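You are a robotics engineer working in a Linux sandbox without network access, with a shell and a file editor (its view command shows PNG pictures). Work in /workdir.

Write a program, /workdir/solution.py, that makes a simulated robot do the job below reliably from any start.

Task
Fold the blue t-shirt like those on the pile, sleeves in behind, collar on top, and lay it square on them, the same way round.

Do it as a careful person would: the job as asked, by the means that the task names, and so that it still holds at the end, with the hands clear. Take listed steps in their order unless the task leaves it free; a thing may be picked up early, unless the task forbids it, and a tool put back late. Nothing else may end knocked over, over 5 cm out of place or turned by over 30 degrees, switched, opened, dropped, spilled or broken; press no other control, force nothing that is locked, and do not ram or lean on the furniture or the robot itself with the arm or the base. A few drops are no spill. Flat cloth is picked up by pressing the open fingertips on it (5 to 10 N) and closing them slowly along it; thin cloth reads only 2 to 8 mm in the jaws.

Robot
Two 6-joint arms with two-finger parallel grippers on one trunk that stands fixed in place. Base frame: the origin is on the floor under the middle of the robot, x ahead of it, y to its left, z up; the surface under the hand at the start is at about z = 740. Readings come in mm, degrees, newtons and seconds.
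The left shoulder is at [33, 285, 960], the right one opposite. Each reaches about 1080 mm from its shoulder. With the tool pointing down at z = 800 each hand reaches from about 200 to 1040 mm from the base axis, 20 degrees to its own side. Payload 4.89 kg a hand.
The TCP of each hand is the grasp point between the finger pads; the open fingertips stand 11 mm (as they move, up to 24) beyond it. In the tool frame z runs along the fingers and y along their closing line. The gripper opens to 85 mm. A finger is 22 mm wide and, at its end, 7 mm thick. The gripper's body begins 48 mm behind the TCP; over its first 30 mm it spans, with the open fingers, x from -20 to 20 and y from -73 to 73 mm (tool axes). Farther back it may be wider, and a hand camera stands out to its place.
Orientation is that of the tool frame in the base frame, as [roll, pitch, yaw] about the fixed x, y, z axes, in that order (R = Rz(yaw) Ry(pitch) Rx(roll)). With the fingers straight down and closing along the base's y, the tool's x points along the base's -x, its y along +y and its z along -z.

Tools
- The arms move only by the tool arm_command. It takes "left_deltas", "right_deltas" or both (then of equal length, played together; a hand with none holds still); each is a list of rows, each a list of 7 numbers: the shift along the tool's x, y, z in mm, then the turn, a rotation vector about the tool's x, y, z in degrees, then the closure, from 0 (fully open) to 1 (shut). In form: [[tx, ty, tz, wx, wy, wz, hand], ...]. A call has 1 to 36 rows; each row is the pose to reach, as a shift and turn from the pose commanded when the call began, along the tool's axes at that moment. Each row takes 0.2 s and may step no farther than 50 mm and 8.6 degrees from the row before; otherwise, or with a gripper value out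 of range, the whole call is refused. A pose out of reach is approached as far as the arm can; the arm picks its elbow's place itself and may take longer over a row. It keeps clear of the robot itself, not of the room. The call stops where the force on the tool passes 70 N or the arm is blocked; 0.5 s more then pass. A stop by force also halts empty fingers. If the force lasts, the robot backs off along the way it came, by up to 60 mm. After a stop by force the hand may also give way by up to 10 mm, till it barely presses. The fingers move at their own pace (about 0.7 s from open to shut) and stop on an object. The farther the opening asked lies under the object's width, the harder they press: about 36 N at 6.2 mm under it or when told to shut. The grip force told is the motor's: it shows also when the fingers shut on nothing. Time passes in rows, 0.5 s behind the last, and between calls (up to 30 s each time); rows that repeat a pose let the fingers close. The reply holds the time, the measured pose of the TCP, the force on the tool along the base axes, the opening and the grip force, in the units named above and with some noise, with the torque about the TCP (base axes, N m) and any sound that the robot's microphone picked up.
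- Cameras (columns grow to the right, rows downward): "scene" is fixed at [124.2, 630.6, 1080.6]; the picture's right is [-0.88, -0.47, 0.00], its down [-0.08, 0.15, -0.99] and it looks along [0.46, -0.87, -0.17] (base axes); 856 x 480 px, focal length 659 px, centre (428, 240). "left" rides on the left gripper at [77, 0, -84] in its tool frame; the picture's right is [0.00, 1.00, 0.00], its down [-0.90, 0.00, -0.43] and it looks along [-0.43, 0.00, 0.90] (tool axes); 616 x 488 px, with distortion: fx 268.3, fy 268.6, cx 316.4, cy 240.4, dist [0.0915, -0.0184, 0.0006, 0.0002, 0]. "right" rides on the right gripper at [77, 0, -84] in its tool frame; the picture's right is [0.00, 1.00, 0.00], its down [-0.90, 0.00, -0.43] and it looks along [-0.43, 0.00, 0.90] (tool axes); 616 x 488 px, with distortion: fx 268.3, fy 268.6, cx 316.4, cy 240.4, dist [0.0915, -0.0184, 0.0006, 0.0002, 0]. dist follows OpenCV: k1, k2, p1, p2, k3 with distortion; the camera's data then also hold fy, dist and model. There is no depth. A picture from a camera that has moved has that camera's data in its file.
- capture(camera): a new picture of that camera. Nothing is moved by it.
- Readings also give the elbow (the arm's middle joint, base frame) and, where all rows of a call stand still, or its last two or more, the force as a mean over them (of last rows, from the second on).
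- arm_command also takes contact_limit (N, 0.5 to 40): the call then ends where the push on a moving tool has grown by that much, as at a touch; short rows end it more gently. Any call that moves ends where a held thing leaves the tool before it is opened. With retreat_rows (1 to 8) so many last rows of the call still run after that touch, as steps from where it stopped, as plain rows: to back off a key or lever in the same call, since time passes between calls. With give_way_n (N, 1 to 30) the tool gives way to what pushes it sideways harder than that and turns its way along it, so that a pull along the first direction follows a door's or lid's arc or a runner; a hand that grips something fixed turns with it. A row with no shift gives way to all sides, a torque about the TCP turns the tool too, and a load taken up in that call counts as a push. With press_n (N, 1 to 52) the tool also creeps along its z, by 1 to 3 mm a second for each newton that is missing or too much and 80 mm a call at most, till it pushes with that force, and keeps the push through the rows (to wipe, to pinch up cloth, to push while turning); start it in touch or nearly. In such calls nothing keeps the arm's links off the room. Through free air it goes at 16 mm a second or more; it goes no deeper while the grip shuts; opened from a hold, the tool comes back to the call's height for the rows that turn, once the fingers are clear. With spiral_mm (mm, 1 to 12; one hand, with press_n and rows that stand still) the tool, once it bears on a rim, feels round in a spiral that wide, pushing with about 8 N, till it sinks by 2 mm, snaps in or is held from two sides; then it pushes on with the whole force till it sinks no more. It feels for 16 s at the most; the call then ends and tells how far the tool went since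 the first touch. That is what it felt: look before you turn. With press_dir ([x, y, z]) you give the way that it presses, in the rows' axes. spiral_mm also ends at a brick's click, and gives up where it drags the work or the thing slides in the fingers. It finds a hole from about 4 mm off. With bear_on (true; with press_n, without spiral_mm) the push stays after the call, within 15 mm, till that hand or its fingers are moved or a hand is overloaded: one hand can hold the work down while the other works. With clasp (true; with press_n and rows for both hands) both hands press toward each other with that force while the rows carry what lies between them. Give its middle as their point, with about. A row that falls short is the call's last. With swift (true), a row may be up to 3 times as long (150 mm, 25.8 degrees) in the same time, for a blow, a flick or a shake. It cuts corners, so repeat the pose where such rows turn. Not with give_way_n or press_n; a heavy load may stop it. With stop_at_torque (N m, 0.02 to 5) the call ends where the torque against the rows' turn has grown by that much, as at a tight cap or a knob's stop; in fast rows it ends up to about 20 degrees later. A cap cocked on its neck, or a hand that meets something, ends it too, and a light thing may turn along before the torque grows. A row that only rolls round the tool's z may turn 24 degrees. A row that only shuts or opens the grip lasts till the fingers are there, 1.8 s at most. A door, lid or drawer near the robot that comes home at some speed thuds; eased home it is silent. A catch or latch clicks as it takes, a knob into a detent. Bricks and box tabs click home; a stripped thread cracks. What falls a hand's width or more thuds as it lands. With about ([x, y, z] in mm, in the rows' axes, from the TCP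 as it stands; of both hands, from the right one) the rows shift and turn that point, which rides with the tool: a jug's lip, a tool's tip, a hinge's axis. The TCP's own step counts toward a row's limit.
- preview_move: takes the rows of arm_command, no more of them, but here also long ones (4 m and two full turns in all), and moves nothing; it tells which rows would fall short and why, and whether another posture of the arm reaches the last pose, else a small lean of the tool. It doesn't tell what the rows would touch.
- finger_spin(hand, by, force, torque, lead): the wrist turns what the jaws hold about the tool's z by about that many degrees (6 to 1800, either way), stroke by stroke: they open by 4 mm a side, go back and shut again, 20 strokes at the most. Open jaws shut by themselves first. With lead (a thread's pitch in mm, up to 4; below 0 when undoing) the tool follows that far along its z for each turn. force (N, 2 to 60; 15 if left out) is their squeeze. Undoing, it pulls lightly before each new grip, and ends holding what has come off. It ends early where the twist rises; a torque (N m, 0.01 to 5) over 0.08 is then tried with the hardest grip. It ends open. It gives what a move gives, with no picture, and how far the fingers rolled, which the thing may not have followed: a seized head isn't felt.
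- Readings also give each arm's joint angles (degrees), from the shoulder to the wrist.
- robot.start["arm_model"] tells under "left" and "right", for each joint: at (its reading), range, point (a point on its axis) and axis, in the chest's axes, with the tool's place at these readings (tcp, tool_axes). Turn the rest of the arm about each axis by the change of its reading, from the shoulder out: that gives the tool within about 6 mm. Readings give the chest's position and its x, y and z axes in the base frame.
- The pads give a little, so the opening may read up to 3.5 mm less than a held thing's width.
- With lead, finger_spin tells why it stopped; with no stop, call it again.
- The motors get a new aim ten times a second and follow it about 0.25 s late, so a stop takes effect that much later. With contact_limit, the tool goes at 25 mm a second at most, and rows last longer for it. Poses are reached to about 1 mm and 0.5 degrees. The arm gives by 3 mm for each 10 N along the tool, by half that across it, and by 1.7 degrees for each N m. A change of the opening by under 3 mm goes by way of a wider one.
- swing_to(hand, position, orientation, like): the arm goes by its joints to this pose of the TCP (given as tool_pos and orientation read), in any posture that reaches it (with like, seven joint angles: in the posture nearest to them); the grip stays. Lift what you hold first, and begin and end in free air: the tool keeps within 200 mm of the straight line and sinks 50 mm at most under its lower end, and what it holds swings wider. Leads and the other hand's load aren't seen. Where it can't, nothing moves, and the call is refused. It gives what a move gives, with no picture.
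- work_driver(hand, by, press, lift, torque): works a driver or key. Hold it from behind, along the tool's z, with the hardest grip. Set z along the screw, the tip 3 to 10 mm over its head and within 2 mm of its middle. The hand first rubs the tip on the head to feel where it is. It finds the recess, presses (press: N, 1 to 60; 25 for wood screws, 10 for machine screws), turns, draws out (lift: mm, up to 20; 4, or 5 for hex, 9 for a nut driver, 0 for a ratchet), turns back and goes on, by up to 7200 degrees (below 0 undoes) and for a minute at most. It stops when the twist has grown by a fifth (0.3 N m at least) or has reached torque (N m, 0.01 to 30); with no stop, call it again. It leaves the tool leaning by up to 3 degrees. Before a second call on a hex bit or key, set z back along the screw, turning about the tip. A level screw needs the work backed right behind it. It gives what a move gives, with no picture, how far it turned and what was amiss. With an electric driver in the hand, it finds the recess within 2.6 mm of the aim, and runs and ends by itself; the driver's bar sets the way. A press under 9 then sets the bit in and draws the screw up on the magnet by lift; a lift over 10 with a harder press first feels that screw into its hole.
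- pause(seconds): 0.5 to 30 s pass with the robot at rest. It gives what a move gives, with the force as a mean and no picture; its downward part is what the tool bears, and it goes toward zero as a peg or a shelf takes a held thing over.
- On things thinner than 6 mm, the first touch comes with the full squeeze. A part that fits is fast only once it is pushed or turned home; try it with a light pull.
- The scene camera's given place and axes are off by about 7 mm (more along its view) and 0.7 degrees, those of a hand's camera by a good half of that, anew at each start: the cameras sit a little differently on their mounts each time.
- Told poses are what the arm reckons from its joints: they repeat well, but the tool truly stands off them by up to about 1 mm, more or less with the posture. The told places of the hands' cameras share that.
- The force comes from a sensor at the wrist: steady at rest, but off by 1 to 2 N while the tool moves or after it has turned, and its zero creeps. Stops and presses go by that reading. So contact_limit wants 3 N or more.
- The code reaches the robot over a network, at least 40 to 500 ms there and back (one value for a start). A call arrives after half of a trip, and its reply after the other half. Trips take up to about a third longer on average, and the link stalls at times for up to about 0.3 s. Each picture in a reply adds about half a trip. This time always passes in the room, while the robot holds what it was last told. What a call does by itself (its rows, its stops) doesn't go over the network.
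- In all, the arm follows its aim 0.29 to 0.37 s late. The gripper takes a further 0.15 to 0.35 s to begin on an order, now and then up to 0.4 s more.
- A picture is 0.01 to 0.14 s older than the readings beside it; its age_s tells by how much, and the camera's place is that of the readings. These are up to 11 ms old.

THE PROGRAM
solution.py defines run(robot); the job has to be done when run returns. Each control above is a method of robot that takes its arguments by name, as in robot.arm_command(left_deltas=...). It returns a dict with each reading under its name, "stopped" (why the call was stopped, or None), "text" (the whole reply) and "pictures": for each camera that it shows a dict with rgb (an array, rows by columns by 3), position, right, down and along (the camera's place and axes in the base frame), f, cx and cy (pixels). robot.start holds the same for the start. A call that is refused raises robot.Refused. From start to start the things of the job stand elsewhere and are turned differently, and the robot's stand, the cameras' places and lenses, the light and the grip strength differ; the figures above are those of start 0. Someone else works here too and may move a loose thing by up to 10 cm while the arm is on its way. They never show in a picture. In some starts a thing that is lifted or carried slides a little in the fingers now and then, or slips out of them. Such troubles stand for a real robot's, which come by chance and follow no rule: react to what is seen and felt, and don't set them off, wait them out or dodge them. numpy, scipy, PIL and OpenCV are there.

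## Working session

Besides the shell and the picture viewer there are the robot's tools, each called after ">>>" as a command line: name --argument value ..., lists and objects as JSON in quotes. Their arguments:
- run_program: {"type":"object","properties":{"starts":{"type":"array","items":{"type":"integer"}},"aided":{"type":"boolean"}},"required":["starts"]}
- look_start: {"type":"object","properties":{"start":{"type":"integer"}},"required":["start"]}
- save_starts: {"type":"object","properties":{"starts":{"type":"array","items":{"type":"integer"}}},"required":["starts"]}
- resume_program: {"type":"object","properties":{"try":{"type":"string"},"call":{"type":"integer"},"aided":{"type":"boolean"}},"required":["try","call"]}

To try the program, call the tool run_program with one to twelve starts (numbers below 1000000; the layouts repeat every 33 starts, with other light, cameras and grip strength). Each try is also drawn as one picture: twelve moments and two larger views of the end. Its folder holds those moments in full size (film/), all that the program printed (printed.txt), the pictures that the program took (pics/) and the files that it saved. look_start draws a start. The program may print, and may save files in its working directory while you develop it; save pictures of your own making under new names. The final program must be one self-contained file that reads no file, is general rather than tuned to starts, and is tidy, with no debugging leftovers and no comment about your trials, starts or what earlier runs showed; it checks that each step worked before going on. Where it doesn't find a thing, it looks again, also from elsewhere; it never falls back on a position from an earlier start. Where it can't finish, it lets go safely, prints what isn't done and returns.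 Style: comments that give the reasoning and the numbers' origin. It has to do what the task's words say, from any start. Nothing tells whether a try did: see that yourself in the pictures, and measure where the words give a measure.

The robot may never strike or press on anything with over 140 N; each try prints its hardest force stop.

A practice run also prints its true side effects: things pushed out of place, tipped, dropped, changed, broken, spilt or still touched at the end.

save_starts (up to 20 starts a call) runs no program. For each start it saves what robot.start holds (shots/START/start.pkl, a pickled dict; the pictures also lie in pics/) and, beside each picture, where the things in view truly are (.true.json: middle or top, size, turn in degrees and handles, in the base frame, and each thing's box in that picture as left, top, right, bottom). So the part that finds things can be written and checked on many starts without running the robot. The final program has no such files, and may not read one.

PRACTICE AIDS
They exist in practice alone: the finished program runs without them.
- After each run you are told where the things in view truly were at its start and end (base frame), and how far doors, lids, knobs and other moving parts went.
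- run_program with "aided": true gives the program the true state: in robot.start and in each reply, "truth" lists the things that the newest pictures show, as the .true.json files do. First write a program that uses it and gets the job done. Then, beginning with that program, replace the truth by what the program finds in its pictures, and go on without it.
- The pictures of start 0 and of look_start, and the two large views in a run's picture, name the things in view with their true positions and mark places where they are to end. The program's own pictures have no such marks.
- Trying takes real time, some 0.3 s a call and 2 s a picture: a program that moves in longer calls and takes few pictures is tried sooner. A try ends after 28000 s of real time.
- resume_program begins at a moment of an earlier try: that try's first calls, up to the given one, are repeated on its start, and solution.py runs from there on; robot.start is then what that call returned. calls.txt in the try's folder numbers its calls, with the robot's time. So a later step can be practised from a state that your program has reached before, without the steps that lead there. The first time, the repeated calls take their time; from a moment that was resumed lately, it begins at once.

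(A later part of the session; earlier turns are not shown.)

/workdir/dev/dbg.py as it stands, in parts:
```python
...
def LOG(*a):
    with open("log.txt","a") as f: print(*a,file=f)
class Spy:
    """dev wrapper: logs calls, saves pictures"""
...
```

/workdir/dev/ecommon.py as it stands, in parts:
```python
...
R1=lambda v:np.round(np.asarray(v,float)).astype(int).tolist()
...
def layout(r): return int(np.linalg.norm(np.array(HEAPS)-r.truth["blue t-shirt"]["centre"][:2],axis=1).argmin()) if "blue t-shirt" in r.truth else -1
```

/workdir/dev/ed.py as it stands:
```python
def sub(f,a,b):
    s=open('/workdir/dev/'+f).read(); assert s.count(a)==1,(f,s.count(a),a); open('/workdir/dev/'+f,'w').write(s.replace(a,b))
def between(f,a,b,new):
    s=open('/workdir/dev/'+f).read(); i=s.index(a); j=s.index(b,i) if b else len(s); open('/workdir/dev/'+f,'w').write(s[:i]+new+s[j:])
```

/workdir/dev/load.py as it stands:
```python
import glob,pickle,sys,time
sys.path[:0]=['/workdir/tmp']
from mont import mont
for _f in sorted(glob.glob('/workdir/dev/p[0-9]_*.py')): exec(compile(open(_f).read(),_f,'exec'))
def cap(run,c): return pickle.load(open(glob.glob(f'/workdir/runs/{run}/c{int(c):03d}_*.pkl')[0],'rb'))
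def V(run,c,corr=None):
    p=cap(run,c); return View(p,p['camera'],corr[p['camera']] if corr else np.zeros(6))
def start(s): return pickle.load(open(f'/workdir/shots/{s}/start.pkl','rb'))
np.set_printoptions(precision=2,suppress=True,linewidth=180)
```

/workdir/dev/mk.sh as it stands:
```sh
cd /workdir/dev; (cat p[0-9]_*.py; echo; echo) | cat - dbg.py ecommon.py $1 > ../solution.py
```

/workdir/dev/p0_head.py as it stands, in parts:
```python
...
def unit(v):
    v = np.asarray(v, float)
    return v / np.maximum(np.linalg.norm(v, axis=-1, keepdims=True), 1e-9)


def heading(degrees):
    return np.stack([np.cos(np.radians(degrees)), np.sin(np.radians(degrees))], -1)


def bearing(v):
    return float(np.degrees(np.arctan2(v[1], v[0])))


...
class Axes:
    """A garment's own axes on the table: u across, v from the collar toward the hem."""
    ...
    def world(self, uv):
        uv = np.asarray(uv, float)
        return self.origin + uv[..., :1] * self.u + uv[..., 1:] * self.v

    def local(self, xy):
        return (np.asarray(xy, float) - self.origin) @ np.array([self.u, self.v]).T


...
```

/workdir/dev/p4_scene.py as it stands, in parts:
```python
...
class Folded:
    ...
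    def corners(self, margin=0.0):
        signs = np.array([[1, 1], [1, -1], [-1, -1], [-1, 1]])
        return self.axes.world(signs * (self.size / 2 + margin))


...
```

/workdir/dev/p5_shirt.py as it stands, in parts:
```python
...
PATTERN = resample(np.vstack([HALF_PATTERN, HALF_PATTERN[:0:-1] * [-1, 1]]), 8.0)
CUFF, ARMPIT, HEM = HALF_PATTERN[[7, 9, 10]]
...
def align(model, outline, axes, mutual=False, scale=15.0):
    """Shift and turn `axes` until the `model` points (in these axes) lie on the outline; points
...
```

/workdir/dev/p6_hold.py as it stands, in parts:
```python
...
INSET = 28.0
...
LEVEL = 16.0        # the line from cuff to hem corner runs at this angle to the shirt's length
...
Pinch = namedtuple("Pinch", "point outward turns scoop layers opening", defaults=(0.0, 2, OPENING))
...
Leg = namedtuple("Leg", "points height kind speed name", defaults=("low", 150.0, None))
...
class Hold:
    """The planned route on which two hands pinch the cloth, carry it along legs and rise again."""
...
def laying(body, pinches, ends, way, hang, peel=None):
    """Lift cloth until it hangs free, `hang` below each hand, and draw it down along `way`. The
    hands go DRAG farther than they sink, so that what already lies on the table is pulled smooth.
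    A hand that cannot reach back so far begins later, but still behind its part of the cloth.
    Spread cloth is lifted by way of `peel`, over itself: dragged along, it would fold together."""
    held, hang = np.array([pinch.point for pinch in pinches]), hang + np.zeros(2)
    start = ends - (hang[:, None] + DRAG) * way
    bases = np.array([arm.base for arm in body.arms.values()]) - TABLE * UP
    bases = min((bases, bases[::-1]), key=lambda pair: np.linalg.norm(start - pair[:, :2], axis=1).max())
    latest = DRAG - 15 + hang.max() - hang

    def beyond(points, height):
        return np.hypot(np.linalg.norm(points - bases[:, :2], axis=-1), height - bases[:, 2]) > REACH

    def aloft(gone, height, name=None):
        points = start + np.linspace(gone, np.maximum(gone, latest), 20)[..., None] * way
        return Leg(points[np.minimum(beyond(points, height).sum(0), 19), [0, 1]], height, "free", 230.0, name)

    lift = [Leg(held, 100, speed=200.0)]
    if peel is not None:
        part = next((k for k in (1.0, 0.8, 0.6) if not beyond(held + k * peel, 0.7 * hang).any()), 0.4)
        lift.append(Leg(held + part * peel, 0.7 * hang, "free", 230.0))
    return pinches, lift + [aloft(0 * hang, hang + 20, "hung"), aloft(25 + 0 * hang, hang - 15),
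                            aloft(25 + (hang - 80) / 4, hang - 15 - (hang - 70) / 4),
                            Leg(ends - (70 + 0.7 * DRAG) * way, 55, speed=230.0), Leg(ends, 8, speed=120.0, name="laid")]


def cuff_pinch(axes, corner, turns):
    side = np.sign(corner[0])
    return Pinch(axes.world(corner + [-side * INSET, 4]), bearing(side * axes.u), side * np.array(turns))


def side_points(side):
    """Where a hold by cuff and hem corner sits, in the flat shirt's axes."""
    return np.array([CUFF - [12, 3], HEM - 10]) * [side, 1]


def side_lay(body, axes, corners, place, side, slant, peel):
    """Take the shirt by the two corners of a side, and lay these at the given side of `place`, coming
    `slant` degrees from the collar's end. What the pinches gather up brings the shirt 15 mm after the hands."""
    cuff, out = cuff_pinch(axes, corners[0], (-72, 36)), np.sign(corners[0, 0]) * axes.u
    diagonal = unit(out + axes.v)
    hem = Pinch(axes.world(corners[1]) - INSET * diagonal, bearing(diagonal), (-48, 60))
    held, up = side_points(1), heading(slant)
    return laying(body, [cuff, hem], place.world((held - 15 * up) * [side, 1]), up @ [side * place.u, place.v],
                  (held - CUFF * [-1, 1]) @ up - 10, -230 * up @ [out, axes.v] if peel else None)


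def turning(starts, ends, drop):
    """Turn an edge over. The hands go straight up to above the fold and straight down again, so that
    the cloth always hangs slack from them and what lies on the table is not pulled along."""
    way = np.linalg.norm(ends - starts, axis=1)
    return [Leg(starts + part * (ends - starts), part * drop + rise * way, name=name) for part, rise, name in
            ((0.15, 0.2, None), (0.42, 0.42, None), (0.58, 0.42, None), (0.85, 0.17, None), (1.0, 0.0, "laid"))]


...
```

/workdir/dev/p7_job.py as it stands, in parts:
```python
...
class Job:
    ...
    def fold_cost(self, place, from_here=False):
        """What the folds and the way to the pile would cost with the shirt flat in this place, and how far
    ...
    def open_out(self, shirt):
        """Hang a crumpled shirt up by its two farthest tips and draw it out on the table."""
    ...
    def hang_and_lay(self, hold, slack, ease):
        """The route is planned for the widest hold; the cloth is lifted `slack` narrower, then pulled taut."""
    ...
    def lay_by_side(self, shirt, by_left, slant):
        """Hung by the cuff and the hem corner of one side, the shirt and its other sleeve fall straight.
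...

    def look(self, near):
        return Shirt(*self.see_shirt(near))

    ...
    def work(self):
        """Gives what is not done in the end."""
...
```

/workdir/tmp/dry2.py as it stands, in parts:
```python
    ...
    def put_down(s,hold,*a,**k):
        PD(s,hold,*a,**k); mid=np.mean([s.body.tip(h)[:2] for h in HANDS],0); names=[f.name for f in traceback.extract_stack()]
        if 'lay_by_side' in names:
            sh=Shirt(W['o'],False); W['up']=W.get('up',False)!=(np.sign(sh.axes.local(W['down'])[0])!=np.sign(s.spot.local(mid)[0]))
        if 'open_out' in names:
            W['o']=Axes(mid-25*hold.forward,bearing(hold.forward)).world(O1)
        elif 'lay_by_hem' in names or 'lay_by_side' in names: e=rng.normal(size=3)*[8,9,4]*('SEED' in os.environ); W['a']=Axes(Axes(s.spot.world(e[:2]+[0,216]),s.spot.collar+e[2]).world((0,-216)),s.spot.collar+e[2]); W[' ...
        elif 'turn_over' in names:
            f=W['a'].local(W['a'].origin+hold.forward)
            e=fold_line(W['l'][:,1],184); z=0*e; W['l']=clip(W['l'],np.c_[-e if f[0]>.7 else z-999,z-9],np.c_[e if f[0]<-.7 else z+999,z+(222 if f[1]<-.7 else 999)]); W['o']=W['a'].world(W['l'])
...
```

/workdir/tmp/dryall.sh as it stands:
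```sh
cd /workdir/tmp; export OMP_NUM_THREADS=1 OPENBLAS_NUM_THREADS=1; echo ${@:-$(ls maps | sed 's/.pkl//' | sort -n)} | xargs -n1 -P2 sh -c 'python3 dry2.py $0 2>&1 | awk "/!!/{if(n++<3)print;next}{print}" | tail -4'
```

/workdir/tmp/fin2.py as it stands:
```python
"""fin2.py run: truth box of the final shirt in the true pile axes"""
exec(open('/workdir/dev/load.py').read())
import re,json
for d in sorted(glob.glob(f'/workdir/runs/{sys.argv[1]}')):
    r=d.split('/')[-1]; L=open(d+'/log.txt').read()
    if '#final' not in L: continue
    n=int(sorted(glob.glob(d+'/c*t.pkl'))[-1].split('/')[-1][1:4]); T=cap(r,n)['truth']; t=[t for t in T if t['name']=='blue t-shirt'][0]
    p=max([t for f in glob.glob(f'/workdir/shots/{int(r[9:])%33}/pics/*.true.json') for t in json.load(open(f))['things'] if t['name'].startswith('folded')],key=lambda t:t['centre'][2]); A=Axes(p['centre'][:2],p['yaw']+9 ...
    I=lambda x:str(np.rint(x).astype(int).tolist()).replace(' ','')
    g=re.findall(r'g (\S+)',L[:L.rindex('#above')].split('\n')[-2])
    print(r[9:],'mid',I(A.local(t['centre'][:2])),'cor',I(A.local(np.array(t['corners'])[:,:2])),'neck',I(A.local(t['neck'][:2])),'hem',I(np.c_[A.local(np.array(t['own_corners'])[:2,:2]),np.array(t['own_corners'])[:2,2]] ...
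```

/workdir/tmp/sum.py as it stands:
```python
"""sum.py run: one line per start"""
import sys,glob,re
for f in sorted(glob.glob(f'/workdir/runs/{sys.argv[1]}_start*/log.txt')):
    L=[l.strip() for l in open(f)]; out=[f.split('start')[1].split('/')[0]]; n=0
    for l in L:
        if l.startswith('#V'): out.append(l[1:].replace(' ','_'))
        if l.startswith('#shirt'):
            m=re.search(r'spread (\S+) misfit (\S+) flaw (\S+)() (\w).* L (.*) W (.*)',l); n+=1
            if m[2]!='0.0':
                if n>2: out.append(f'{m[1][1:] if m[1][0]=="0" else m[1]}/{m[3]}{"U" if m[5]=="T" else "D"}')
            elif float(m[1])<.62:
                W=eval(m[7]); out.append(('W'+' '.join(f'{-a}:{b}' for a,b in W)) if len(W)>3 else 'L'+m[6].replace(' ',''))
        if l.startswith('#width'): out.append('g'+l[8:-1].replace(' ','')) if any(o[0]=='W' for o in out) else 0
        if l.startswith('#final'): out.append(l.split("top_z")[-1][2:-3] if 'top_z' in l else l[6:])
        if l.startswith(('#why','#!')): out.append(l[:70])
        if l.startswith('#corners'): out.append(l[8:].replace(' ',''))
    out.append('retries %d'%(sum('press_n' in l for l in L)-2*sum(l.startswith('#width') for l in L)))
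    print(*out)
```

```bash
cd /workdir/dev; cat > /tmp/e.py <<'EOF'
from ed import *
sub('p6_hold.py','''        lift.append(Leg(held + part * peel, 0.7 * hang, "free", 230.0))''','''        lift = [Leg(held + 50 * unit(peel), 75, speed=200.0), Leg(held + part * peel, 0.7 * hang, "free", 230.0)]''')
between('p6_hold.py','def side_lay(','def turning(','''def side_lay(body, axes, corners, place, side, slant, peel, lift=np.inf):
    """Take the shirt by the two corners of a side, lift it whole or by `lift`, and lay these corners at the
    given side of `place`, coming `slant` degrees from the collar's end. What the pinches gather up brings
    the shirt 15 mm after the hands."""
    cuff, out = cuff_pinch(axes, corners[0], (-72, 36)), np.sign(corners[0, 0]) * axes.u
    diagonal = unit(out + axes.v)
    hem = Pinch(axes.world(corners[1]) - INSET * diagonal, bearing(diagonal), (-48, 60))
    held, up = side_points(1), heading(slant)
    hang = np.minimum((held - CUFF * [-1, 1]) @ up - 10, lift)
    return laying(body, [cuff, hem], place.world((held - 15 * up) * [side, 1]), up @ [side * place.u, place.v],
                  hang, -0.5 * hang.max() * up @ [out, axes.v] if peel else None)


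''')
sub('p7_job.py','''    def look(self, near):''','''    def smooth(self, shirt, side, lift=200.0):
        """Pleats form on the side that hung free. Lifted by that side, stretched and drawn down again
        while the other side stays on the table, the cloth has two straight edges and must lie flat."""
        still = align(PATTERN[side * PATTERN[:, 0] < -100], shirt.outline, shirt.axes)[0]
        place = Axes(still.world(25 * heading(LEVEL) * [side, 1]), still.collar)
        hold = Hold(self.body, *side_lay(self.body, shirt.axes, shirt.corners(side), place, side, LEVEL, True, lift))
        return self.hang_and_lay(hold, 0, 20)

    def look(self, near):''')
EOF
PYTHONPATH=. python3 /tmp/e.py; cat > e28.py <<'EOF'
class Exp(Dev):
    def spread(s):
        L={12:200,7:200,25:280,26:200,22:140,30:280,24:140,20:200,19:140,13:280,16:140,17:280}.get(layout(s.robot),200); LOG("#V",L)
        sh=s.look(s.shirt_near); sh=s.look(s.open_out(sh)); left=False
        for k in range(3):
            near,left=s.lay_by_side(sh,not left,LEVEL); sh=s.look(near); side=(1 if left else -1)*(-1 if sh.face_up else 1)
            LOG("#len",R1([np.linalg.norm(np.diff(sh.corners(q),axis=0)) for q in(side,-side)]))
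            if not sh.face_up and sh.spread>.8 and np.linalg.norm(np.diff(sh.corners(side),axis=0))>300: break
        for k in range(2):
            side=-side; sh=s.look(s.smooth(sh,side,L)); LOG("#smooth",side)
        return sh,s.fold_cost(sh.axes,True)[1]
def run(robot):
    global LAYS,ATTEMPTS
    LAYS,ATTEMPTS=3,1; Exp(Spy(robot)).work()
EOF
sh mk.sh e28.py; cd ../tmp; python3 - <<'EOF'
s=open('dry2.py').read()
s=s.replace("        elif 'turn_over' in names:","        elif 'smooth' in names: sd=np.sign(W['a'].local(mid)[0]); W['a']=Axes(W['a'].world((sd*20,6)),W['a'].collar); W['o']=W['a'].world(W['l'])\n        elif 'turn_over' in names:")
open('dry2.py','w').write(s)
EOF
SEED=1 sh dryall.sh 12 25 26 19 13 16 2>&1 | cut -c1-200
```

```text
12 21s [314, -114] 170.0 cpu 8.1 1.1 15.9 2.1 18.8 5.3 12.4 4.7 5.1 t=185.8
25 30s [667, -403] 270.0 cpu 18.8 4.8 1.3 1.7 0.8 1.2 1.3 21.5 22.1 t=194.0
26 20s [315, -155] 180.0 cpu 7.8 7.5 5.6 5.0 18.8 9.4 12.1 3.4 4.8 t=191.8
19 20s [313, -151] 180.0 cpu 9.4 3.5 9.4 1.5 18.1 2.0 17.3 3.1 5.1 t=192.8
13 20s [653, -341] 250.0 cpu 9.4 3.6 6.6 3.9 8.4 1.1 20.2 18.6 7.9 t=199.2
16 21s [349, -108] 180.0 cpu 9.5 3.0 5.1 1.2 12.8 6.0 8.2 3.0 5.6 t=189.8
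```

>>> run_program --starts '[441,436,421,422,451,459,453,449,448,475,478,479]' --aided true

```text
start 441: the program ran to its end; ended at 325 s after 145 calls; force stops 0; side effects: none; picture: runs/035_start441/film.png
truly, at the start (base frame, mm): blue t-shirt middle [484.0, -65.0, 766.0], its own corners (two of the hem, then the upper outer ends) [[503.0, -63.0, 741.0], [449.0, -25.0, 741.0], [414.0, -1.0, 745.0], [574.0, -105.0, 741.0]], the middle of its top edge [437.0, 40.0, 741.0], 24% lying open; folded blue t-shirt middle [454.0, 257.0, 792.0], turned -90.0 degrees; folded blue t-shirt middle [460.0, 251.0, 771.0], turned -89.0 degrees; touch-up case middle [685.0, -495.0, 755.0], turned -90.0 degrees
truly, at the end (base frame, mm): blue t-shirt middle [434.0, 258.0, 816.0], its own corners (two of the hem, then the upper outer ends) [[504.0, 332.0, 814.0], [496.0, 199.0, 810.0], [468.0, 297.0, 810.0], [482.0, 220.0, 813.0]], the middle of its top edge [564.0, 268.0, 804.0], 30% lying open; folded blue t-shirt middle [454.0, 257.0, 792.0], turned -90.0 degrees; folded blue t-shirt middle [460.0, 251.0, 771.0], turned -89.0 degrees; folded blue t-shirt middle [463.0, 255.0, 750.0], turned -92.0 degrees; touch-up case middle [685.0, -495.0, 755.0], turned -90.0 degrees

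start 436: the program ran to its end; ended at 343 s after 157 calls; force stops 0; side effects: none; picture: runs/035_start436/film.png
truly, at the start (base frame, mm): blue t-shirt middle [666.0, -31.0, 766.0], its own corners (two of the hem, then the upper outer ends) [[682.0, -20.0, 741.0], [616.0, -13.0, 741.0], [574.0, -9.0, 745.0], [765.0, -22.0, 741.0]], the middle of its top edge [574.0, 38.0, 741.0], 24% lying open; folded blue t-shirt middle [508.0, 252.0, 792.0], turned -38.0 degrees; folded blue t-shirt middle [513.0, 255.0, 771.0], turned -37.0 degrees; folded blue t-shirt middle [513.0, 263.0, 750.0], turned -40.0 degrees
truly, at the end (base frame, mm): blue t-shirt middle [506.0, 244.0, 813.0], its own corners (two of the hem, then the upper outer ends) [[432.0, 347.0, 763.0], [595.0, 254.0, 804.0], [568.0, 300.0, 811.0], [525.0, 299.0, 806.0]], the middle of its top edge [590.0, 334.0, 803.0], 34% lying open; folded blue t-shirt middle [508.0, 251.0, 792.0], turned -38.0 degrees; folded blue t-shirt middle [513.0, 255.0, 771.0], turned -37.0 degrees; folded blue t-shirt middle [513.0, 263.0, 750.0], turned -40.0 degrees

start 421: the program ran to its end; ended at 351 s after 156 calls; force stops 0; side effects: none; picture: runs/035_start421/film.png
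truly, at the start (base frame, mm): blue t-shirt middle [437.0, -137.0, 766.0], its own corners (two of the hem, then the upper outer ends) [[456.0, -141.0, 741.0], [415.0, -89.0, 741.0], [388.0, -56.0, 745.0], [512.0, -201.0, 741.0]], the middle of its top edge [421.0, -23.0, 741.0], 24% lying open; folded blue t-shirt middle [519.0, 173.0, 792.0], turned -92.0 degrees; folded blue t-shirt middle [523.0, 166.0, 771.0], turned -91.0 degrees; folded blue t-shirt middle [528.0, 169.0, 750.0], turned -93.0 degrees; touch-up case middle [685.0, -545.0, 755.0], turned -90.0 degrees
truly, at the end (base frame, mm): blue t-shirt middle [502.0, 171.0, 816.0], its own corners (two of the hem, then the upper outer ends) [[579.0, 247.0, 809.0], [573.0, 98.0, 807.0], [552.0, 201.0, 809.0], [561.0, 147.0, 814.0]], the middle of its top edge [625.0, 164.0, 804.0], 31% lying open; folded blue t-shirt middle [528.0, 169.0, 750.0], turned -93.0 degrees; touch-up case middle [685.0, -545.0, 755.0], turned -90.0 degrees

start 422: the program ran to its end; ended at 322 s after 145 calls; force stops 0; side effects: none; picture: runs/035_start422/film.png
truly, at the start (base frame, mm): blue t-shirt middle [488.0, -36.0, 766.0], its own corners (two of the hem, then the upper outer ends) [[503.0, -48.0, 741.0], [490.0, 17.0, 741.0], [482.0, 58.0, 745.0], [526.0, -128.0, 741.0]], the middle of its top edge [526.0, 72.0, 741.0], 24% lying open; folded blue t-shirt middle [509.0, 235.0, 792.0], turned -103.0 degrees; folded blue t-shirt middle [510.0, 222.0, 771.0], turned -102.0 degrees; folded blue t-shirt middle [516.0, 228.0, 750.0], turned -105.0 degrees; touch-up case middle [685.0, -495.0, 755.0], turned -90.0 degrees
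truly, at the end (base frame, mm): blue t-shirt middle [479.0, 242.0, 817.0], its own corners (two of the hem, then the upper outer ends) [[537.0, 245.0, 807.0], [538.0, 190.0, 807.0], [525.0, 284.0, 816.0], [504.0, 190.0, 820.0]], the middle of its top edge [610.0, 214.0, 804.0], 28% lying open; folded blue t-shirt middle [509.0, 235.0, 792.0], turned -103.0 degrees; folded blue t-shirt middle [510.0, 222.0, 771.0], turned -102.0 degrees; folded blue t-shirt middle [516.0, 228.0, 750.0], turned -105.0 degrees; touch-up case middle [685.0, -495.0, 755.0], turned -90.0 degrees; shoe brush middle [575.0, -645.0, 757.0], turned 2.0 degrees

start 451: the program ran to its end; ended at 478 s after 175 calls; force stops 0; side effects: none; picture: runs/035_start451/film.png
truly, at the start (base frame, mm): blue t-shirt middle [629.0, 281.0, 766.0], its own corners (two of the hem, then the upper outer ends) [[647.0, 285.0, 741.0], [590.0, 318.0, 741.0], [553.0, 339.0, 745.0], [722.0, 249.0, 741.0]], the middle of its top edge [572.0, 381.0, 741.0], 24% lying open; folded blue t-shirt middle [479.0, 528.0, 792.0], turned -56.0 degrees; folded blue t-shirt middle [491.0, 519.0, 771.0], turned -54.0 degrees; folded blue t-shirt middle [491.0, 528.0, 750.0], turned -57.0 degrees
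truly, at the end (base frame, mm): blue t-shirt middle [462.0, 513.0, 817.0], its own corners (two of the hem, then the upper outer ends) [[486.0, 601.0, 807.0], [519.0, 533.0, 804.0], [492.0, 570.0, 816.0], [523.0, 543.0, 803.0]], the middle of its top edge [575.0, 576.0, 804.0], 30% lying open; folded blue t-shirt middle [479.0, 528.0, 792.0], turned -56.0 degrees; folded blue t-shirt middle [491.0, 519.0, 771.0], turned -54.0 degrees; folded blue t-shirt middle [491.0, 528.0, 750.0], turned -57.0 degrees

start 459: the program ran to its end; ended at 389 s after 149 calls; force stops 0; side effects: none; picture: runs/035_start459/film.png
truly, at the start (base frame, mm): blue t-shirt middle [537.0, -164.0, 766.0], its own corners (two of the hem, then the upper outer ends) [[554.0, -173.0, 741.0], [528.0, -111.0, 741.0], [512.0, -72.0, 745.0], [592.0, -246.0, 741.0]], the middle of its top edge [553.0, -50.0, 741.0], 24% lying open; folded blue t-shirt middle [543.0, 168.0, 792.0], turned -89.0 degrees; folded blue t-shirt middle [549.0, 163.0, 771.0], turned -88.0 degrees; folded blue t-shirt middle [552.0, 167.0, 750.0], turned -91.0 degrees; touch-up case middle [735.0, -595.0, 755.0], turned -90.0 degrees
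truly, at the end (base frame, mm): blue t-shirt middle [524.0, 169.0, 816.0], its own corners (two of the hem, then the upper outer ends) [[566.0, 256.0, 809.0], [570.0, 75.0, 803.0], [553.0, 202.0, 808.0], [588.0, 159.0, 804.0]], the middle of its top edge [661.0, 154.0, 801.0], 33% lying open; folded blue t-shirt middle [542.0, 168.0, 792.0], turned -89.0 degrees; folded blue t-shirt middle [549.0, 163.0, 771.0], turned -88.0 degrees; folded blue t-shirt middle [552.0, 167.0, 750.0], turned -91.0 degrees; touch-up case middle [735.0, -595.0, 755.0], turned -90.0 degrees

start 453: the program ran to its end; ended at 357 s after 156 calls; force stops 0; side effects: none; picture: runs/035_start453/film.png
truly, at the start (base frame, mm): blue t-shirt middle [473.0, -185.0, 766.0], its own corners (two of the hem, then the upper outer ends) [[492.0, -185.0, 741.0], [441.0, -142.0, 741.0], [409.0, -115.0, 745.0], [559.0, -233.0, 741.0]], the middle of its top edge [435.0, -76.0, 741.0], 24% lying open; folded blue t-shirt middle [538.0, 64.0, 792.0], turned -72.0 degrees; folded blue t-shirt middle [544.0, 58.0, 771.0], turned -71.0 degrees; folded blue t-shirt middle [548.0, 68.0, 750.0], turned -74.0 degrees; touch-up case middle [685.0, -645.0, 755.0], turned -90.0 degrees
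truly, at the end (base frame, mm): blue t-shirt middle [523.0, 58.0, 817.0], its own corners (two of the hem, then the upper outer ends) [[554.0, 165.0, 805.0], [619.0, 15.0, 805.0], [549.0, 106.0, 819.0], [554.0, 47.0, 825.0]], the middle of its top edge [646.0, 93.0, 804.0], 31% lying open; folded blue t-shirt middle [538.0, 64.0, 792.0], turned -72.0 degrees; folded blue t-shirt middle [544.0, 58.0, 771.0], turned -71.0 degrees; folded blue t-shirt middle [548.0, 68.0, 750.0], turned -74.0 degrees; touch-up case middle [685.0, -645.0, 755.0], turned -90.0 degrees

start 449: the program ran to its end; ended at 345 s after 157 calls; force stops 0; side effects: none; picture: runs/035_start449/film.png
truly, at the start (base frame, mm): blue t-shirt middle [429.0, -45.0, 766.0], its own corners (two of the hem, then the upper outer ends) [[444.0, -56.0, 741.0], [427.0, 8.0, 741.0], [415.0, 49.0, 745.0], [472.0, -134.0, 741.0]], the middle of its top edge [459.0, 65.0, 741.0], 24% lying open; folded blue t-shirt middle [534.0, 283.0, 792.0], turned -87.0 degrees; folded blue t-shirt middle [540.0, 280.0, 771.0], turned -85.0 degrees; touch-up case middle [685.0, -445.0, 755.0], turned -90.0 degrees; cream jar middle [685.0, -602.0, 758.0], turned -90.0 degrees; shoe brush middle [575.0, -595.0, 757.0], turned 2.0 degrees; wax crayon middle [705.0, -677.0, 766.0], turned -90.0 degrees; wax crayon middle [657.0, -677.0, 766.0], turned -90.0 degrees
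truly, at the end (base frame, mm): blue t-shirt middle [519.0, 284.0, 817.0], its own corners (two of the hem, then the upper outer ends) [[574.0, 329.0, 808.0], [586.0, 243.0, 810.0], [566.0, 329.0, 815.0], [577.0, 259.0, 816.0]], the middle of its top edge [648.0, 291.0, 803.0], 29% lying open; folded blue t-shirt middle [534.0, 283.0, 792.0], turned -86.0 degrees; folded blue t-shirt middle [540.0, 280.0, 771.0], turned -85.0 degrees; folded blue t-shirt middle [546.0, 285.0, 750.0], turned -88.0 degrees; touch-up case middle [685.0, -445.0, 755.0], turned -90.0 degrees; cream jar middle [685.0, -602.0, 758.0], turned -90.0 degrees; shoe brush middle [575.0, -595.0, 757.0], turned 2.0 degrees; wax crayon middle [705.0, -677.0, 766.0], turned -90.0 degrees; wax crayon middle [657.0, -677.0, 766.0], turned -90.0 degrees

start 448: the program ran to its end; ended at 319 s after 148 calls; force stops 0; side effects: none; picture: runs/035_start448/film.png
truly, at the start (base frame, mm): blue t-shirt middle [486.0, -29.0, 766.0], its own corners (two of the hem, then the upper outer ends) [[505.0, -32.0, 741.0], [460.0, 17.0, 741.0], [431.0, 48.0, 745.0], [566.0, -87.0, 741.0]], the middle of its top edge [462.0, 83.0, 741.0], 24% lying open; folded blue t-shirt middle [497.0, 243.0, 792.0], turned -100.0 degrees; folded blue t-shirt middle [499.0, 229.0, 771.0], turned -99.0 degrees; folded blue t-shirt middle [505.0, 235.0, 750.0], turned -101.0 degrees; touch-up case middle [685.0, -495.0, 755.0], turned -90.0 degrees
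truly, at the end (base frame, mm): blue t-shirt middle [478.0, 244.0, 817.0], its own corners (two of the hem, then the upper outer ends) [[547.0, 291.0, 810.0], [530.0, 174.0, 813.0], [527.0, 254.0, 805.0], [525.0, 215.0, 813.0]], the middle of its top edge [615.0, 233.0, 801.0], 31% lying open; folded blue t-shirt middle [497.0, 243.0, 792.0], turned -100.0 degrees; folded blue t-shirt middle [499.0, 229.0, 771.0], turned -99.0 degrees; folded blue t-shirt middle [505.0, 235.0, 750.0], turned -101.0 degrees; touch-up case middle [685.0, -495.0, 755.0], turned -90.0 degrees

start 475: the program ran to its end; ended at 364 s after 154 calls; force stops 0; side effects: none; picture: runs/035_start475/film.png
truly, at the start (base frame, mm): blue t-shirt middle [385.0, -196.0, 766.0], its own corners (two of the hem, then the upper outer ends) [[402.0, -204.0, 741.0], [376.0, -143.0, 741.0], [359.0, -105.0, 745.0], [441.0, -277.0, 741.0]], the middle of its top edge [399.0, -82.0, 741.0], 24% lying open; touch-up case middle [635.0, -595.0, 755.0], turned -90.0 degrees; folded blue t-shirt middle [393.0, 146.0, 792.0], turned -89.0 degrees; folded blue t-shirt middle [399.0, 141.0, 771.0], turned -88.0 degrees; shoe brush middle [525.0, -745.0, 757.0], turned 2.0 degrees; folded blue t-shirt middle [403.0, 145.0, 750.0], turned -90.0 degrees; cream jar middle [635.0, -752.0, 758.0], turned -90.0 degrees; wax crayon middle [559.0, -827.0, 766.0], turned -90.0 degrees; wax crayon middle [607.0, -827.0, 766.0], turned -90.0 degrees; sole rubber middle [495.0, -820.0, 756.0], turned -94.0 degrees; wax crayon middle [655.0, -827.0, 766.0], turned -90.0 degrees
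truly, at the end (base frame, mm): blue t-shirt middle [377.0, 144.0, 818.0], its own corners (two of the hem, then the upper outer ends) [[450.0, 187.0, 810.0], [420.0, 87.0, 804.0], [424.0, 173.0, 806.0], [435.0, 113.0, 816.0]], the middle of its top edge [507.0, 154.0, 804.0], 30% lying open; folded blue t-shirt middle [393.0, 146.0, 792.0], turned -89.0 degrees; touch-up case middle [635.0, -595.0, 755.0], turned -90.0 degrees; folded blue t-shirt middle [399.0, 141.0, 771.0], turned -88.0 degrees; folded blue t-shirt middle [403.0, 145.0, 750.0], turned -90.0 degrees; shoe brush middle [525.0, -745.0, 757.0], turned 2.0 degrees; cream jar middle [635.0, -752.0, 758.0], turned -90.0 degrees; wax crayon middle [559.0, -827.0, 766.0], turned -90.0 degrees; wax crayon middle [607.0, -827.0, 766.0], turned -90.0 degrees; sole rubber middle [495.0, -820.0, 756.0], turned -94.0 degrees; wax crayon middle [655.0, -827.0, 766.0], turned -90.0 degrees

start 478: the program ran to its end; ended at 334 s after 155 calls; force stops 0; side effects: none; picture: runs/035_start478/film.png
truly, at the start (base frame, mm): blue t-shirt middle [494.0, -42.0, 766.0], its own corners (two of the hem, then the upper outer ends) [[512.0, -47.0, 741.0], [475.0, 8.0, 741.0], [450.0, 43.0, 745.0], [565.0, -111.0, 741.0]], the middle of its top edge [486.0, 73.0, 741.0], 24% lying open; folded blue t-shirt middle [570.0, 276.0, 792.0], turned -96.0 degrees; folded blue t-shirt middle [572.0, 265.0, 771.0], turned -95.0 degrees; folded blue t-shirt middle [578.0, 268.0, 750.0], turned -98.0 degrees; touch-up case middle [735.0, -445.0, 755.0], turned -90.0 degrees; shoe brush middle [625.0, -595.0, 757.0], turned 2.0 degrees
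truly, at the end (base frame, mm): blue t-shirt middle [544.0, 276.0, 817.0], its own corners (two of the hem, then the upper outer ends) [[612.0, 321.0, 804.0], [569.0, 229.0, 814.0], [589.0, 311.0, 817.0], [604.0, 246.0, 809.0]], the middle of its top edge [683.0, 259.0, 804.0], 31% lying open; folded blue t-shirt middle [569.0, 276.0, 792.0], turned -96.0 degrees; folded blue t-shirt middle [572.0, 265.0, 771.0], turned -95.0 degrees; folded blue t-shirt middle [578.0, 268.0, 750.0], turned -98.0 degrees; touch-up case middle [735.0, -445.0, 755.0], turned -90.0 degrees; shoe brush middle [625.0, -595.0, 757.0], turned 2.0 degrees

start 479: the program ran to its end; ended at 342 s after 141 calls; force stops 0; side effects: none; picture: runs/035_start479/film.png
truly, at the start (base frame, mm): blue t-shirt middle [529.0, -119.0, 766.0], its own corners (two of the hem, then the upper outer ends) [[547.0, -124.0, 741.0], [510.0, -69.0, 741.0], [487.0, -34.0, 745.0], [599.0, -189.0, 741.0]], the middle of its top edge [523.0, -4.0, 741.0], 24% lying open; folded blue t-shirt middle [460.0, 124.0, 792.0], turned -94.0 degrees; folded blue t-shirt middle [463.0, 115.0, 771.0], turned -93.0 degrees; folded blue t-shirt middle [469.0, 118.0, 750.0], turned -95.0 degrees; touch-up case middle [735.0, -595.0, 755.0], turned -90.0 degrees
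truly, at the end (base frame, mm): blue t-shirt middle [638.0, -335.0, 753.0], its own corners (two of the hem, then the upper outer ends) [[615.0, -434.0, 747.0], [687.0, -413.0, 753.0], [603.0, -363.0, 755.0], [655.0, -354.0, 753.0]], the middle of its top edge [660.0, -451.0, 742.0], 30% lying open; folded blue t-shirt middle [460.0, 124.0, 792.0], turned -94.0 degrees; folded blue t-shirt middle [463.0, 115.0, 771.0], turned -93.0 degrees; folded blue t-shirt middle [469.0, 118.0, 750.0], turned -95.0 degrees; touch-up case middle [735.0, -595.0, 755.0], turned -90.0 degrees
Setback: the hem did not fold up to the pile's size.
```

```bash
cd /workdir/tmp; python3 sum.py 035 | cut -c1-260; for d in ../runs/035_*; do echo ${d: -3} $(grep -E '^#(lay|len|smooth|taut|wr)' $d/log.txt | tail -n +3 | sed 's/#//; s/False//; s/taut /t/; s/wr /w/; s/lay //; s/smooth /S/; s/len //'); done
```

```text
421 V_280 .796/89D .998/14D 1.004/13D .979/23D W91:89 93:89 90:93 84:96 64:87 g2.2,3.0 L[217,223,223] g4.8,8.1 #! faults []  838 [[76,-60],[-73,-58],[30,-34],[-24,-44]][-5,-108] retries 0
422 V_200 1.001/19D 1.011/13D 1.018/10D W83:91 87:92 89:87 87:73 80:73 g3.2,3.2 L[219,219,218] g7.5,7.2 #! faults []  842 [[17,-26],[-36,-39],[53,-6],[-44,-6]][2,-104] retries 0
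436 V_200 .952/27D .975/18D .991/25D W93:87 92:89 90:91 84:88 69:82 g5.6,2.0 L[221,219,208] g7.2,8.8 #! faults ['it does not lie face up, the same way round']  844 [[119,-32],[-67,-57],[-18,-77],[16,-50]][-15,-117] retries 0
441 V_200 .995/18D 1.000/16D 1.008/14D W85:90 85:91 82:92 76:91 70:89 g2.9,7.2 L[217,220,218] g7.2,7.7 #! faults []  843 [[76,-51],[-57,-43],[41,-15],[-36,-29]][12,-111] retries 0
448 V_140 1.017/16D 1.015/15D 1.023/17D W94:93 93:94 91:95 88:95 83:91 g2.9,2.9 L[221,222,220] g8.0,6.4 #! faults []  843 [[55,-42],[-64,-44],[15,-28],[-24,-33]][8,-119] retries 0
449 V_200 .982/29D .989/14D .994/18D W89:91 90:85 85:85 78:84 76:79 g6.0,3.2 L[222,223,222] g6.4,8.8 #! faults []  839 [[45,-46],[-41,-52],[46,-38],[-25,-44]][2,-117] retries 0
451 V_140 .765/74D .847/62D 1.010/15D .993/33D 1.006/20D W84:90 86:86 90:76 94:58 92:68 g4.1,2.7 L[214,216,214] g7.6,6.5 #! faults []  848 [[57,-50],[-18,-38],[28,-37],[-12,-47]][-14,-108] retries 2
453 V_140 .972/30D .992/29D .999/28D W83:91 84:93 83:93 80:82 66:78 g1.7,3.2 L[212,214,211] g8.1,6.1 #! faults ['cloth sticks out by over 15 mm']  843 [[91,-49],[-72,-61],[37,-25],[-20,-10]][-7,-112] retries 3
459 V_280 1.003/18D .989/13D .998/11D W87:90 87:92 84:94 80:96 73:95 g2.1,3.6 L[226,229,224] g6.0,7.2 #! faults []  848 [[88,-26],[-93,-27],[34,-12],[-9,-47]][-16,-120] retries 0
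475 V_280 1.005/30D 1.016/15D 1.029/11D W89:87 87:85 87:78 86:69 72:66 g2.0,2.8 L[219,220,213] g8.4,6.7 #! faults []  843 [[40,-60],[-59,-28],[27,-34],[-33,-43]][6,-116] retries 1
478 V_140 .880/49D .928/39D .984/16D W99:92 94:97 87:99 77:93 83:88 g2.5,8.4 L[228,230,229] g5.5,6.8 #! faults []  843 [[50,-40],[-45,-7],[38,-18],[-25,-40]][-4,-117] retries 0
479 V_280 .886/50D .941/44D 1.007/16D 1.019/13D W102:102 102:103 100:104 96:105 86:105 g7.7,2.7 L[212,218,216] #! the hem did not fold up to the pile's size retries 0
421 w16.9 t211 238 True B w24.4 [258, 304] t279 343 A w11.8 [333, 326] t302 343 w13.2 S1 t307 343 w10.9 S-1
422 w24.3 t229 342 B w12.4 [343, 323] t298 343 w11.8 S-1 t305 343 w8.3 S1
436 w22.7 t230 343 B w11.9 [338, 330] t305 343 w15.4 S-1 t292 343 w9.8 S1
441 w20.6 t236 339 True B w8.6 [320, 321] t296 344 w9.2 S-1 t296 343 w7.8 S1
448 w22.7 t195 343 B w10.2 [339, 333] t308 343 w8.4 S-1 t301 343 w8.5 S1
449 w19.2 t223 319 True B w9.6 [308, 322] t297 344 w8.3 S-1 t287 336 True w8.2 S1
451 w24.1 t247 293 True B w30.4 [291, 229] t207 320 True A w30.7 [288, 293] t275 345 B w9.2 [336, 321] t295 344 w9.5 S-1 t309 344 w8.9 S1
453 w23.6 t216 343 B w13.7 [339, 335] t311 343 w9.1 S-1 t314 343 w9.4 S1
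459 w29.2 t217 343 B w11.8 [337, 323] t297 344 w10.0 S-1 t313 343 w10.2 S1
475 w20.1 t236 339 True B w8.2 [338, 330] t308 343 w7.8 S-1 t310 343 w7.3 S1
478 w25.6 t245 332 True B w29.5 [329, 254] t229 343 w19.7 S-1 t282 343 w12.8 S1
479 w28.4 t219 334 True B w33.0 [299, 247] t231 342 A w18.0 [330, 279] t253 344 w20.6 S1 t318 343 w13.3 S-1
```

```bash
cd /workdir/tmp; rm -f a.png; python3 seq.py a.png 200 8 -4,-2,-1,f $(for n in 421 422 436 441 448 449 451 453 459 475 478 479; do echo 035_start$n; done); python3 fin2.py '035*' | cut -d' ' -f1,4-12; cat foldtab.py; python3 foldtab.py 034 035
```

```text
421 cor [[-91,112],[-104,-94],[101,-91],[85,112]] neck [-5,-106] hem [[76,-57,809],[-73,-57,807]] 838 4.1 6.7
422 cor [[-92,103],[-86,-99],[77,-91],[85,120]] neck [2,-103] hem [[16,-25,807],[-37,-38,807]] 842 7.2 6.8
436 cor [[92,106],[-95,97],[-118,-91],[95,-89]] neck [-14,-115] hem [[118,-28,763],[-67,-55,804]] 844 2.9 4.8
441 cor [[86,110],[-81,105],[-88,-101],[97,-94]] neck [10,-110] hem [[74,-50,814],[-59,-42,810]] 843 6.5 6.5
448 cor [[-93,106],[-86,-109],[96,-99],[86,113]] neck [11,-118] hem [[56,-41,810],[-62,-44,813]] 843 7.0 6.1
449 cor [[85,113],[-87,109],[-95,-103],[89,-101]] neck [2,-114] hem [[44,-42,808],[-43,-50,810]] 839 6.4 8.0
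451 cor [[-77,110],[-103,-88],[77,-106],[82,109]] neck [-14,-106] hem [[57,-47,807],[-18,-36,804]] 848 6.8 4.9
453 cor [[87,113],[-94,103],[-93,-103],[82,-100]] neck [-6,-112] hem [[91,-46,805],[-72,-62,805]] 843 7.5 5.2
459 cor [[84,119],[-87,107],[-93,-106],[91,-107]] neck [-16,-118] hem [[88,-25,809],[-93,-25,803]] 848 3.9 4.5
475 cor [[86,110],[-71,109],[-94,-107],[92,-97]] neck [6,-114] hem [[40,-58,810],[-59,-26,804]] 843 7.6 5.9
478 cor [[-91,116],[-83,-109],[83,-96],[79,118]] neck [-5,-114] hem [[49,-37,804],[-47,-4,814]] 843 5.5 6.5
"""foldtab.py runs: each side fold"""
exec(open('/workdir/dev/load.py').read())
import re
rows=[]
for pat in sys.argv[1:]:
  for d in sorted(glob.glob(f'/workdir/runs/{pat}*')):
    L=open(d+'/log.txt').read().split('\n'); cur=None; sh=None
    for i,l in enumerate(L):
        if l.startswith('#hold'): cur=dict(ways=l.split()[4],pts=eval(l[l.index('[('):])) if 'fold_side' in l else None
        if cur is not None and l.startswith('#width'): cur['g']=eval(l[7:])
        if l.startswith('#shirt'):
            s=pickle.load(open(d+'/s%03d.pk'%int(l.split()[1]),'rb')); new=Shirt(s['outline'],False,Axes(s['origin'],s['collar']))
            if cur and 'g' in cur:
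                D,E=[np.array(p[1],float) for p in cur['pts']]; a,e=sh.axes.local(D[:,:2]),sh.axes.local(E[:,:2]); o=np.argsort(a[:,1]); side=np.sign(a[0,0]); c=abs(sh.corners(side))
                f=[side*new.edge((0,v),(side,0))[0] for v in(60,110,190,280,370)]; mv=sh.axes.local(new.axes.world((0,110)))[0]*side
                lean=E[o[0],4:]@sh.axes.u*side; ang=wrap(E[o[0],3]-D[o[0],3])*side
                rows.append((f[1],'%s %s%d cuff %3d %3d way %3s g %.1f end %3d lean %3d %3d yaw %3d mv %2d | %s'%(d[-3:],'B' if side>0 else 'A',1+(sh.spread<.85),*c[0],cur['ways'].split(',')[0][1:],cur['g'][o[0]],side*e[o[0],0],D[o[0],4:]@sh.axes.v,lean,ang,mv,' '.join('%d'%x for x in f))))
            sh=new; cur=None
for r in sorted(rows): print(r[1])
459 A1 cuff 248 109 way   0 g 2.7 end -25 lean   0   0 yaw -32 mv  1 | 83 83 81 81 75
445 A1 cuff 243 115 way  12 g 2.3 end -23 lean  19  -8 yaw -31 mv  1 | 80 83 83 83 71
453 A1 cuff 241 107 way  12 g 2.3 end -19 lean  19   0 yaw -31 mv  1 | 83 83 83 79 65
441 A1 cuff 244 107 way   0 g 3.1 end -23 lean   0   0 yaw -31 mv  1 | 82 84 81 75 70
449 B2 cuff 239 104 way   0 g 3.6 end -18 lean   0   0 yaw -29 mv  0 | 91 84 85 83 79
475 B2 cuff 239 118 way   0 g 3.1 end -18 lean   4   0 yaw -29 mv  0 | 87 85 78 68 65
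451 B1 cuff 241  98 way   0 g 3.2 end -19 lean   0   0 yaw -29 mv  4 | 89 85 73 58 70
451 A2 cuff 250 117 way  24 g 2.4 end -30 lean  22   0 yaw -34 mv -4 | 83 85 89 93 91
422 A1 cuff 247 108 way   0 g 3.2 end -27 lean   0   0 yaw -32 mv  3 | 83 86 88 88 80
475 A1 cuff 247 104 way   0 g 2.8 end -25 lean   0   0 yaw -30 mv  1 | 88 87 86 86 71
459 A1 cuff 240 109 way   0 g 3.3 end -19 lean   0   0 yaw -30 mv  2 | 87 87 84 80 71
453 A1 cuff 238 105 way  12 g 2.9 end -16 lean  15   0 yaw -28 mv  1 | 81 87 86 85 81
455 A1 cuff 245 101 way  12 g 2.9 end -25 lean   0   0 yaw -29 mv  0 | 87 87 87 87 79
449 A1 cuff 243 115 way   0 g 2.8 end -22 lean   0   0 yaw -32 mv  1 | 87 89 84 78 72
421 B2 cuff 245 104 way   0 g 3.0 end -25 lean   0   0 yaw -34 mv  2 | 88 89 92 96 87
436 B2 cuff 242 102 way   0 g 2.9 end -20 lean  -4  -5 yaw -29 mv -2 | 87 89 90 88 82
448 A1 cuff 242 111 way -24 g 3.2 end -20 lean  -7 -12 yaw -29 mv  0 | 89 90 91 95 88
436 A1 cuff 245 102 way   0 g 2.9 end -23 lean   0  -5 yaw -31 mv  1 | 89 90 88 85 69
446 B2 cuff 248 105 way   0 g 2.5 end -26 lean   0   0 yaw -33 mv  0 | 90 90 92 88 77
422 B2 cuff 246 111 way   0 g 2.3 end -26 lean   0   0 yaw -31 mv  0 | 91 91 86 73 73
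459 B2 cuff 248 106 way   0 g 2.7 end -26 lean   0   0 yaw -33 mv  0 | 90 91 94 96 95
441 B2 cuff 238  96 way   0 g 2.9 end -18 lean   3   0 yaw -28 mv  0 | 90 91 92 90 88
421 A1 cuff 242 109 way   0 g 3.3 end -21 lean   0   0 yaw -33 mv  1 | 91 92 90 83 64
436 A1 cuff 244 109 way   0 g 2.9 end -22 lean   0   0 yaw -33 mv  2 | 92 92 90 83 69
453 B2 cuff 242 102 way   0 g 2.9 end -21 lean   0   0 yaw -31 mv -2 | 91 92 93 82 78
451 B1 cuff 251 125 way  12 g 2.4 end -31 lean -15   0 yaw -35 mv  0 | 92 93 92 87 79
445 B2 cuff 244 114 way   0 g 2.3 end -23 lean   0   0 yaw -32 mv -4 | 95 93 83 78 84
454 A1 cuff 236 102 way   0 g 2.9 end -15 lean   0   0 yaw -27 mv  1 | 91 93 90 85 75
448 B2 cuff 243  98 way   0 g 2.6 end -22 lean   0   0 yaw -29 mv  0 | 92 94 94 94 91
448 A1 cuff 245 109 way   0 g 2.6 end -24 lean   0   0 yaw -31 mv  0 | 94 94 92 87 82
453 B2 cuff 246 112 way   0 g 2.9 end -25 lean   0   0 yaw -32 mv  0 | 92 94 93 87 75
451 A2 cuff 237  97 way   0 g 2.7 end -15 lean   0   0 yaw -26 mv -5 | 87 94 96 99 99
432 A1 cuff 248 109 way   0 g 2.1 end -25 lean   0   0 yaw -31 mv  0 | 96 95 94 99 94
455 B2 cuff 250 112 way   0 g 2.5 end -31 lean   0   0 yaw -33 mv  0 | 92 95 93 89 79
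478 A1 cuff 242 109 way   0 g 2.5 end -19 lean   0   0 yaw -28 mv  0 | 97 95 86 79 81
459 B2 cuff 232  95 way   0 g 2.7 end  -9 lean   0   0 yaw -26 mv  0 | 98 95 85 71 65
446 A1 cuff 246 116 way   0 g 2.5 end -24 lean   0   0 yaw -33 mv  0 | 95 95 96 98 85
436 B2 cuff 246 121 way   0 g 2.3 end -26 lean   0  -6 yaw -33 mv -1 | 91 95 96 89 85
478 B2 cuff 242 107 way   0 g 2.9 end -19 lean -12   0 yaw -31 mv  0 | 92 96 98 92 88
448 B2 cuff 255 107 way   0 g 2.6 end -33 lean   0   0 yaw -34 mv -1 | 94 96 95 89 82
432 B2 cuff 232 105 way   0 g 2.8 end -10 lean   0   0 yaw -25 mv  0 | 95 97 98 98 89
454 B2 cuff 242 117 way   0 g 2.5 end -21 lean   0   0 yaw -32 mv  0 | 97 97 95 90 75
479 A1 cuff 244 108 way   0 g 2.7 end  -1 lean   0   0 yaw -31 mv  1 | 101 100 99 95 86
446 A1 cuff 245 117 way   0 g 2.8 end  -5 lean   0   0 yaw -32 mv  0 | 100 102 99 97 82
446 B2 cuff 247 106 way   0 g 2.5 end  -6 lean   0   0 yaw -31 mv -1 | 104 102 96 92 80
479 B2 cuff 249 111 way   0 g 2.7 end  -6 lean   0   0 yaw -33 mv  0 | 101 102 104 105 105
```

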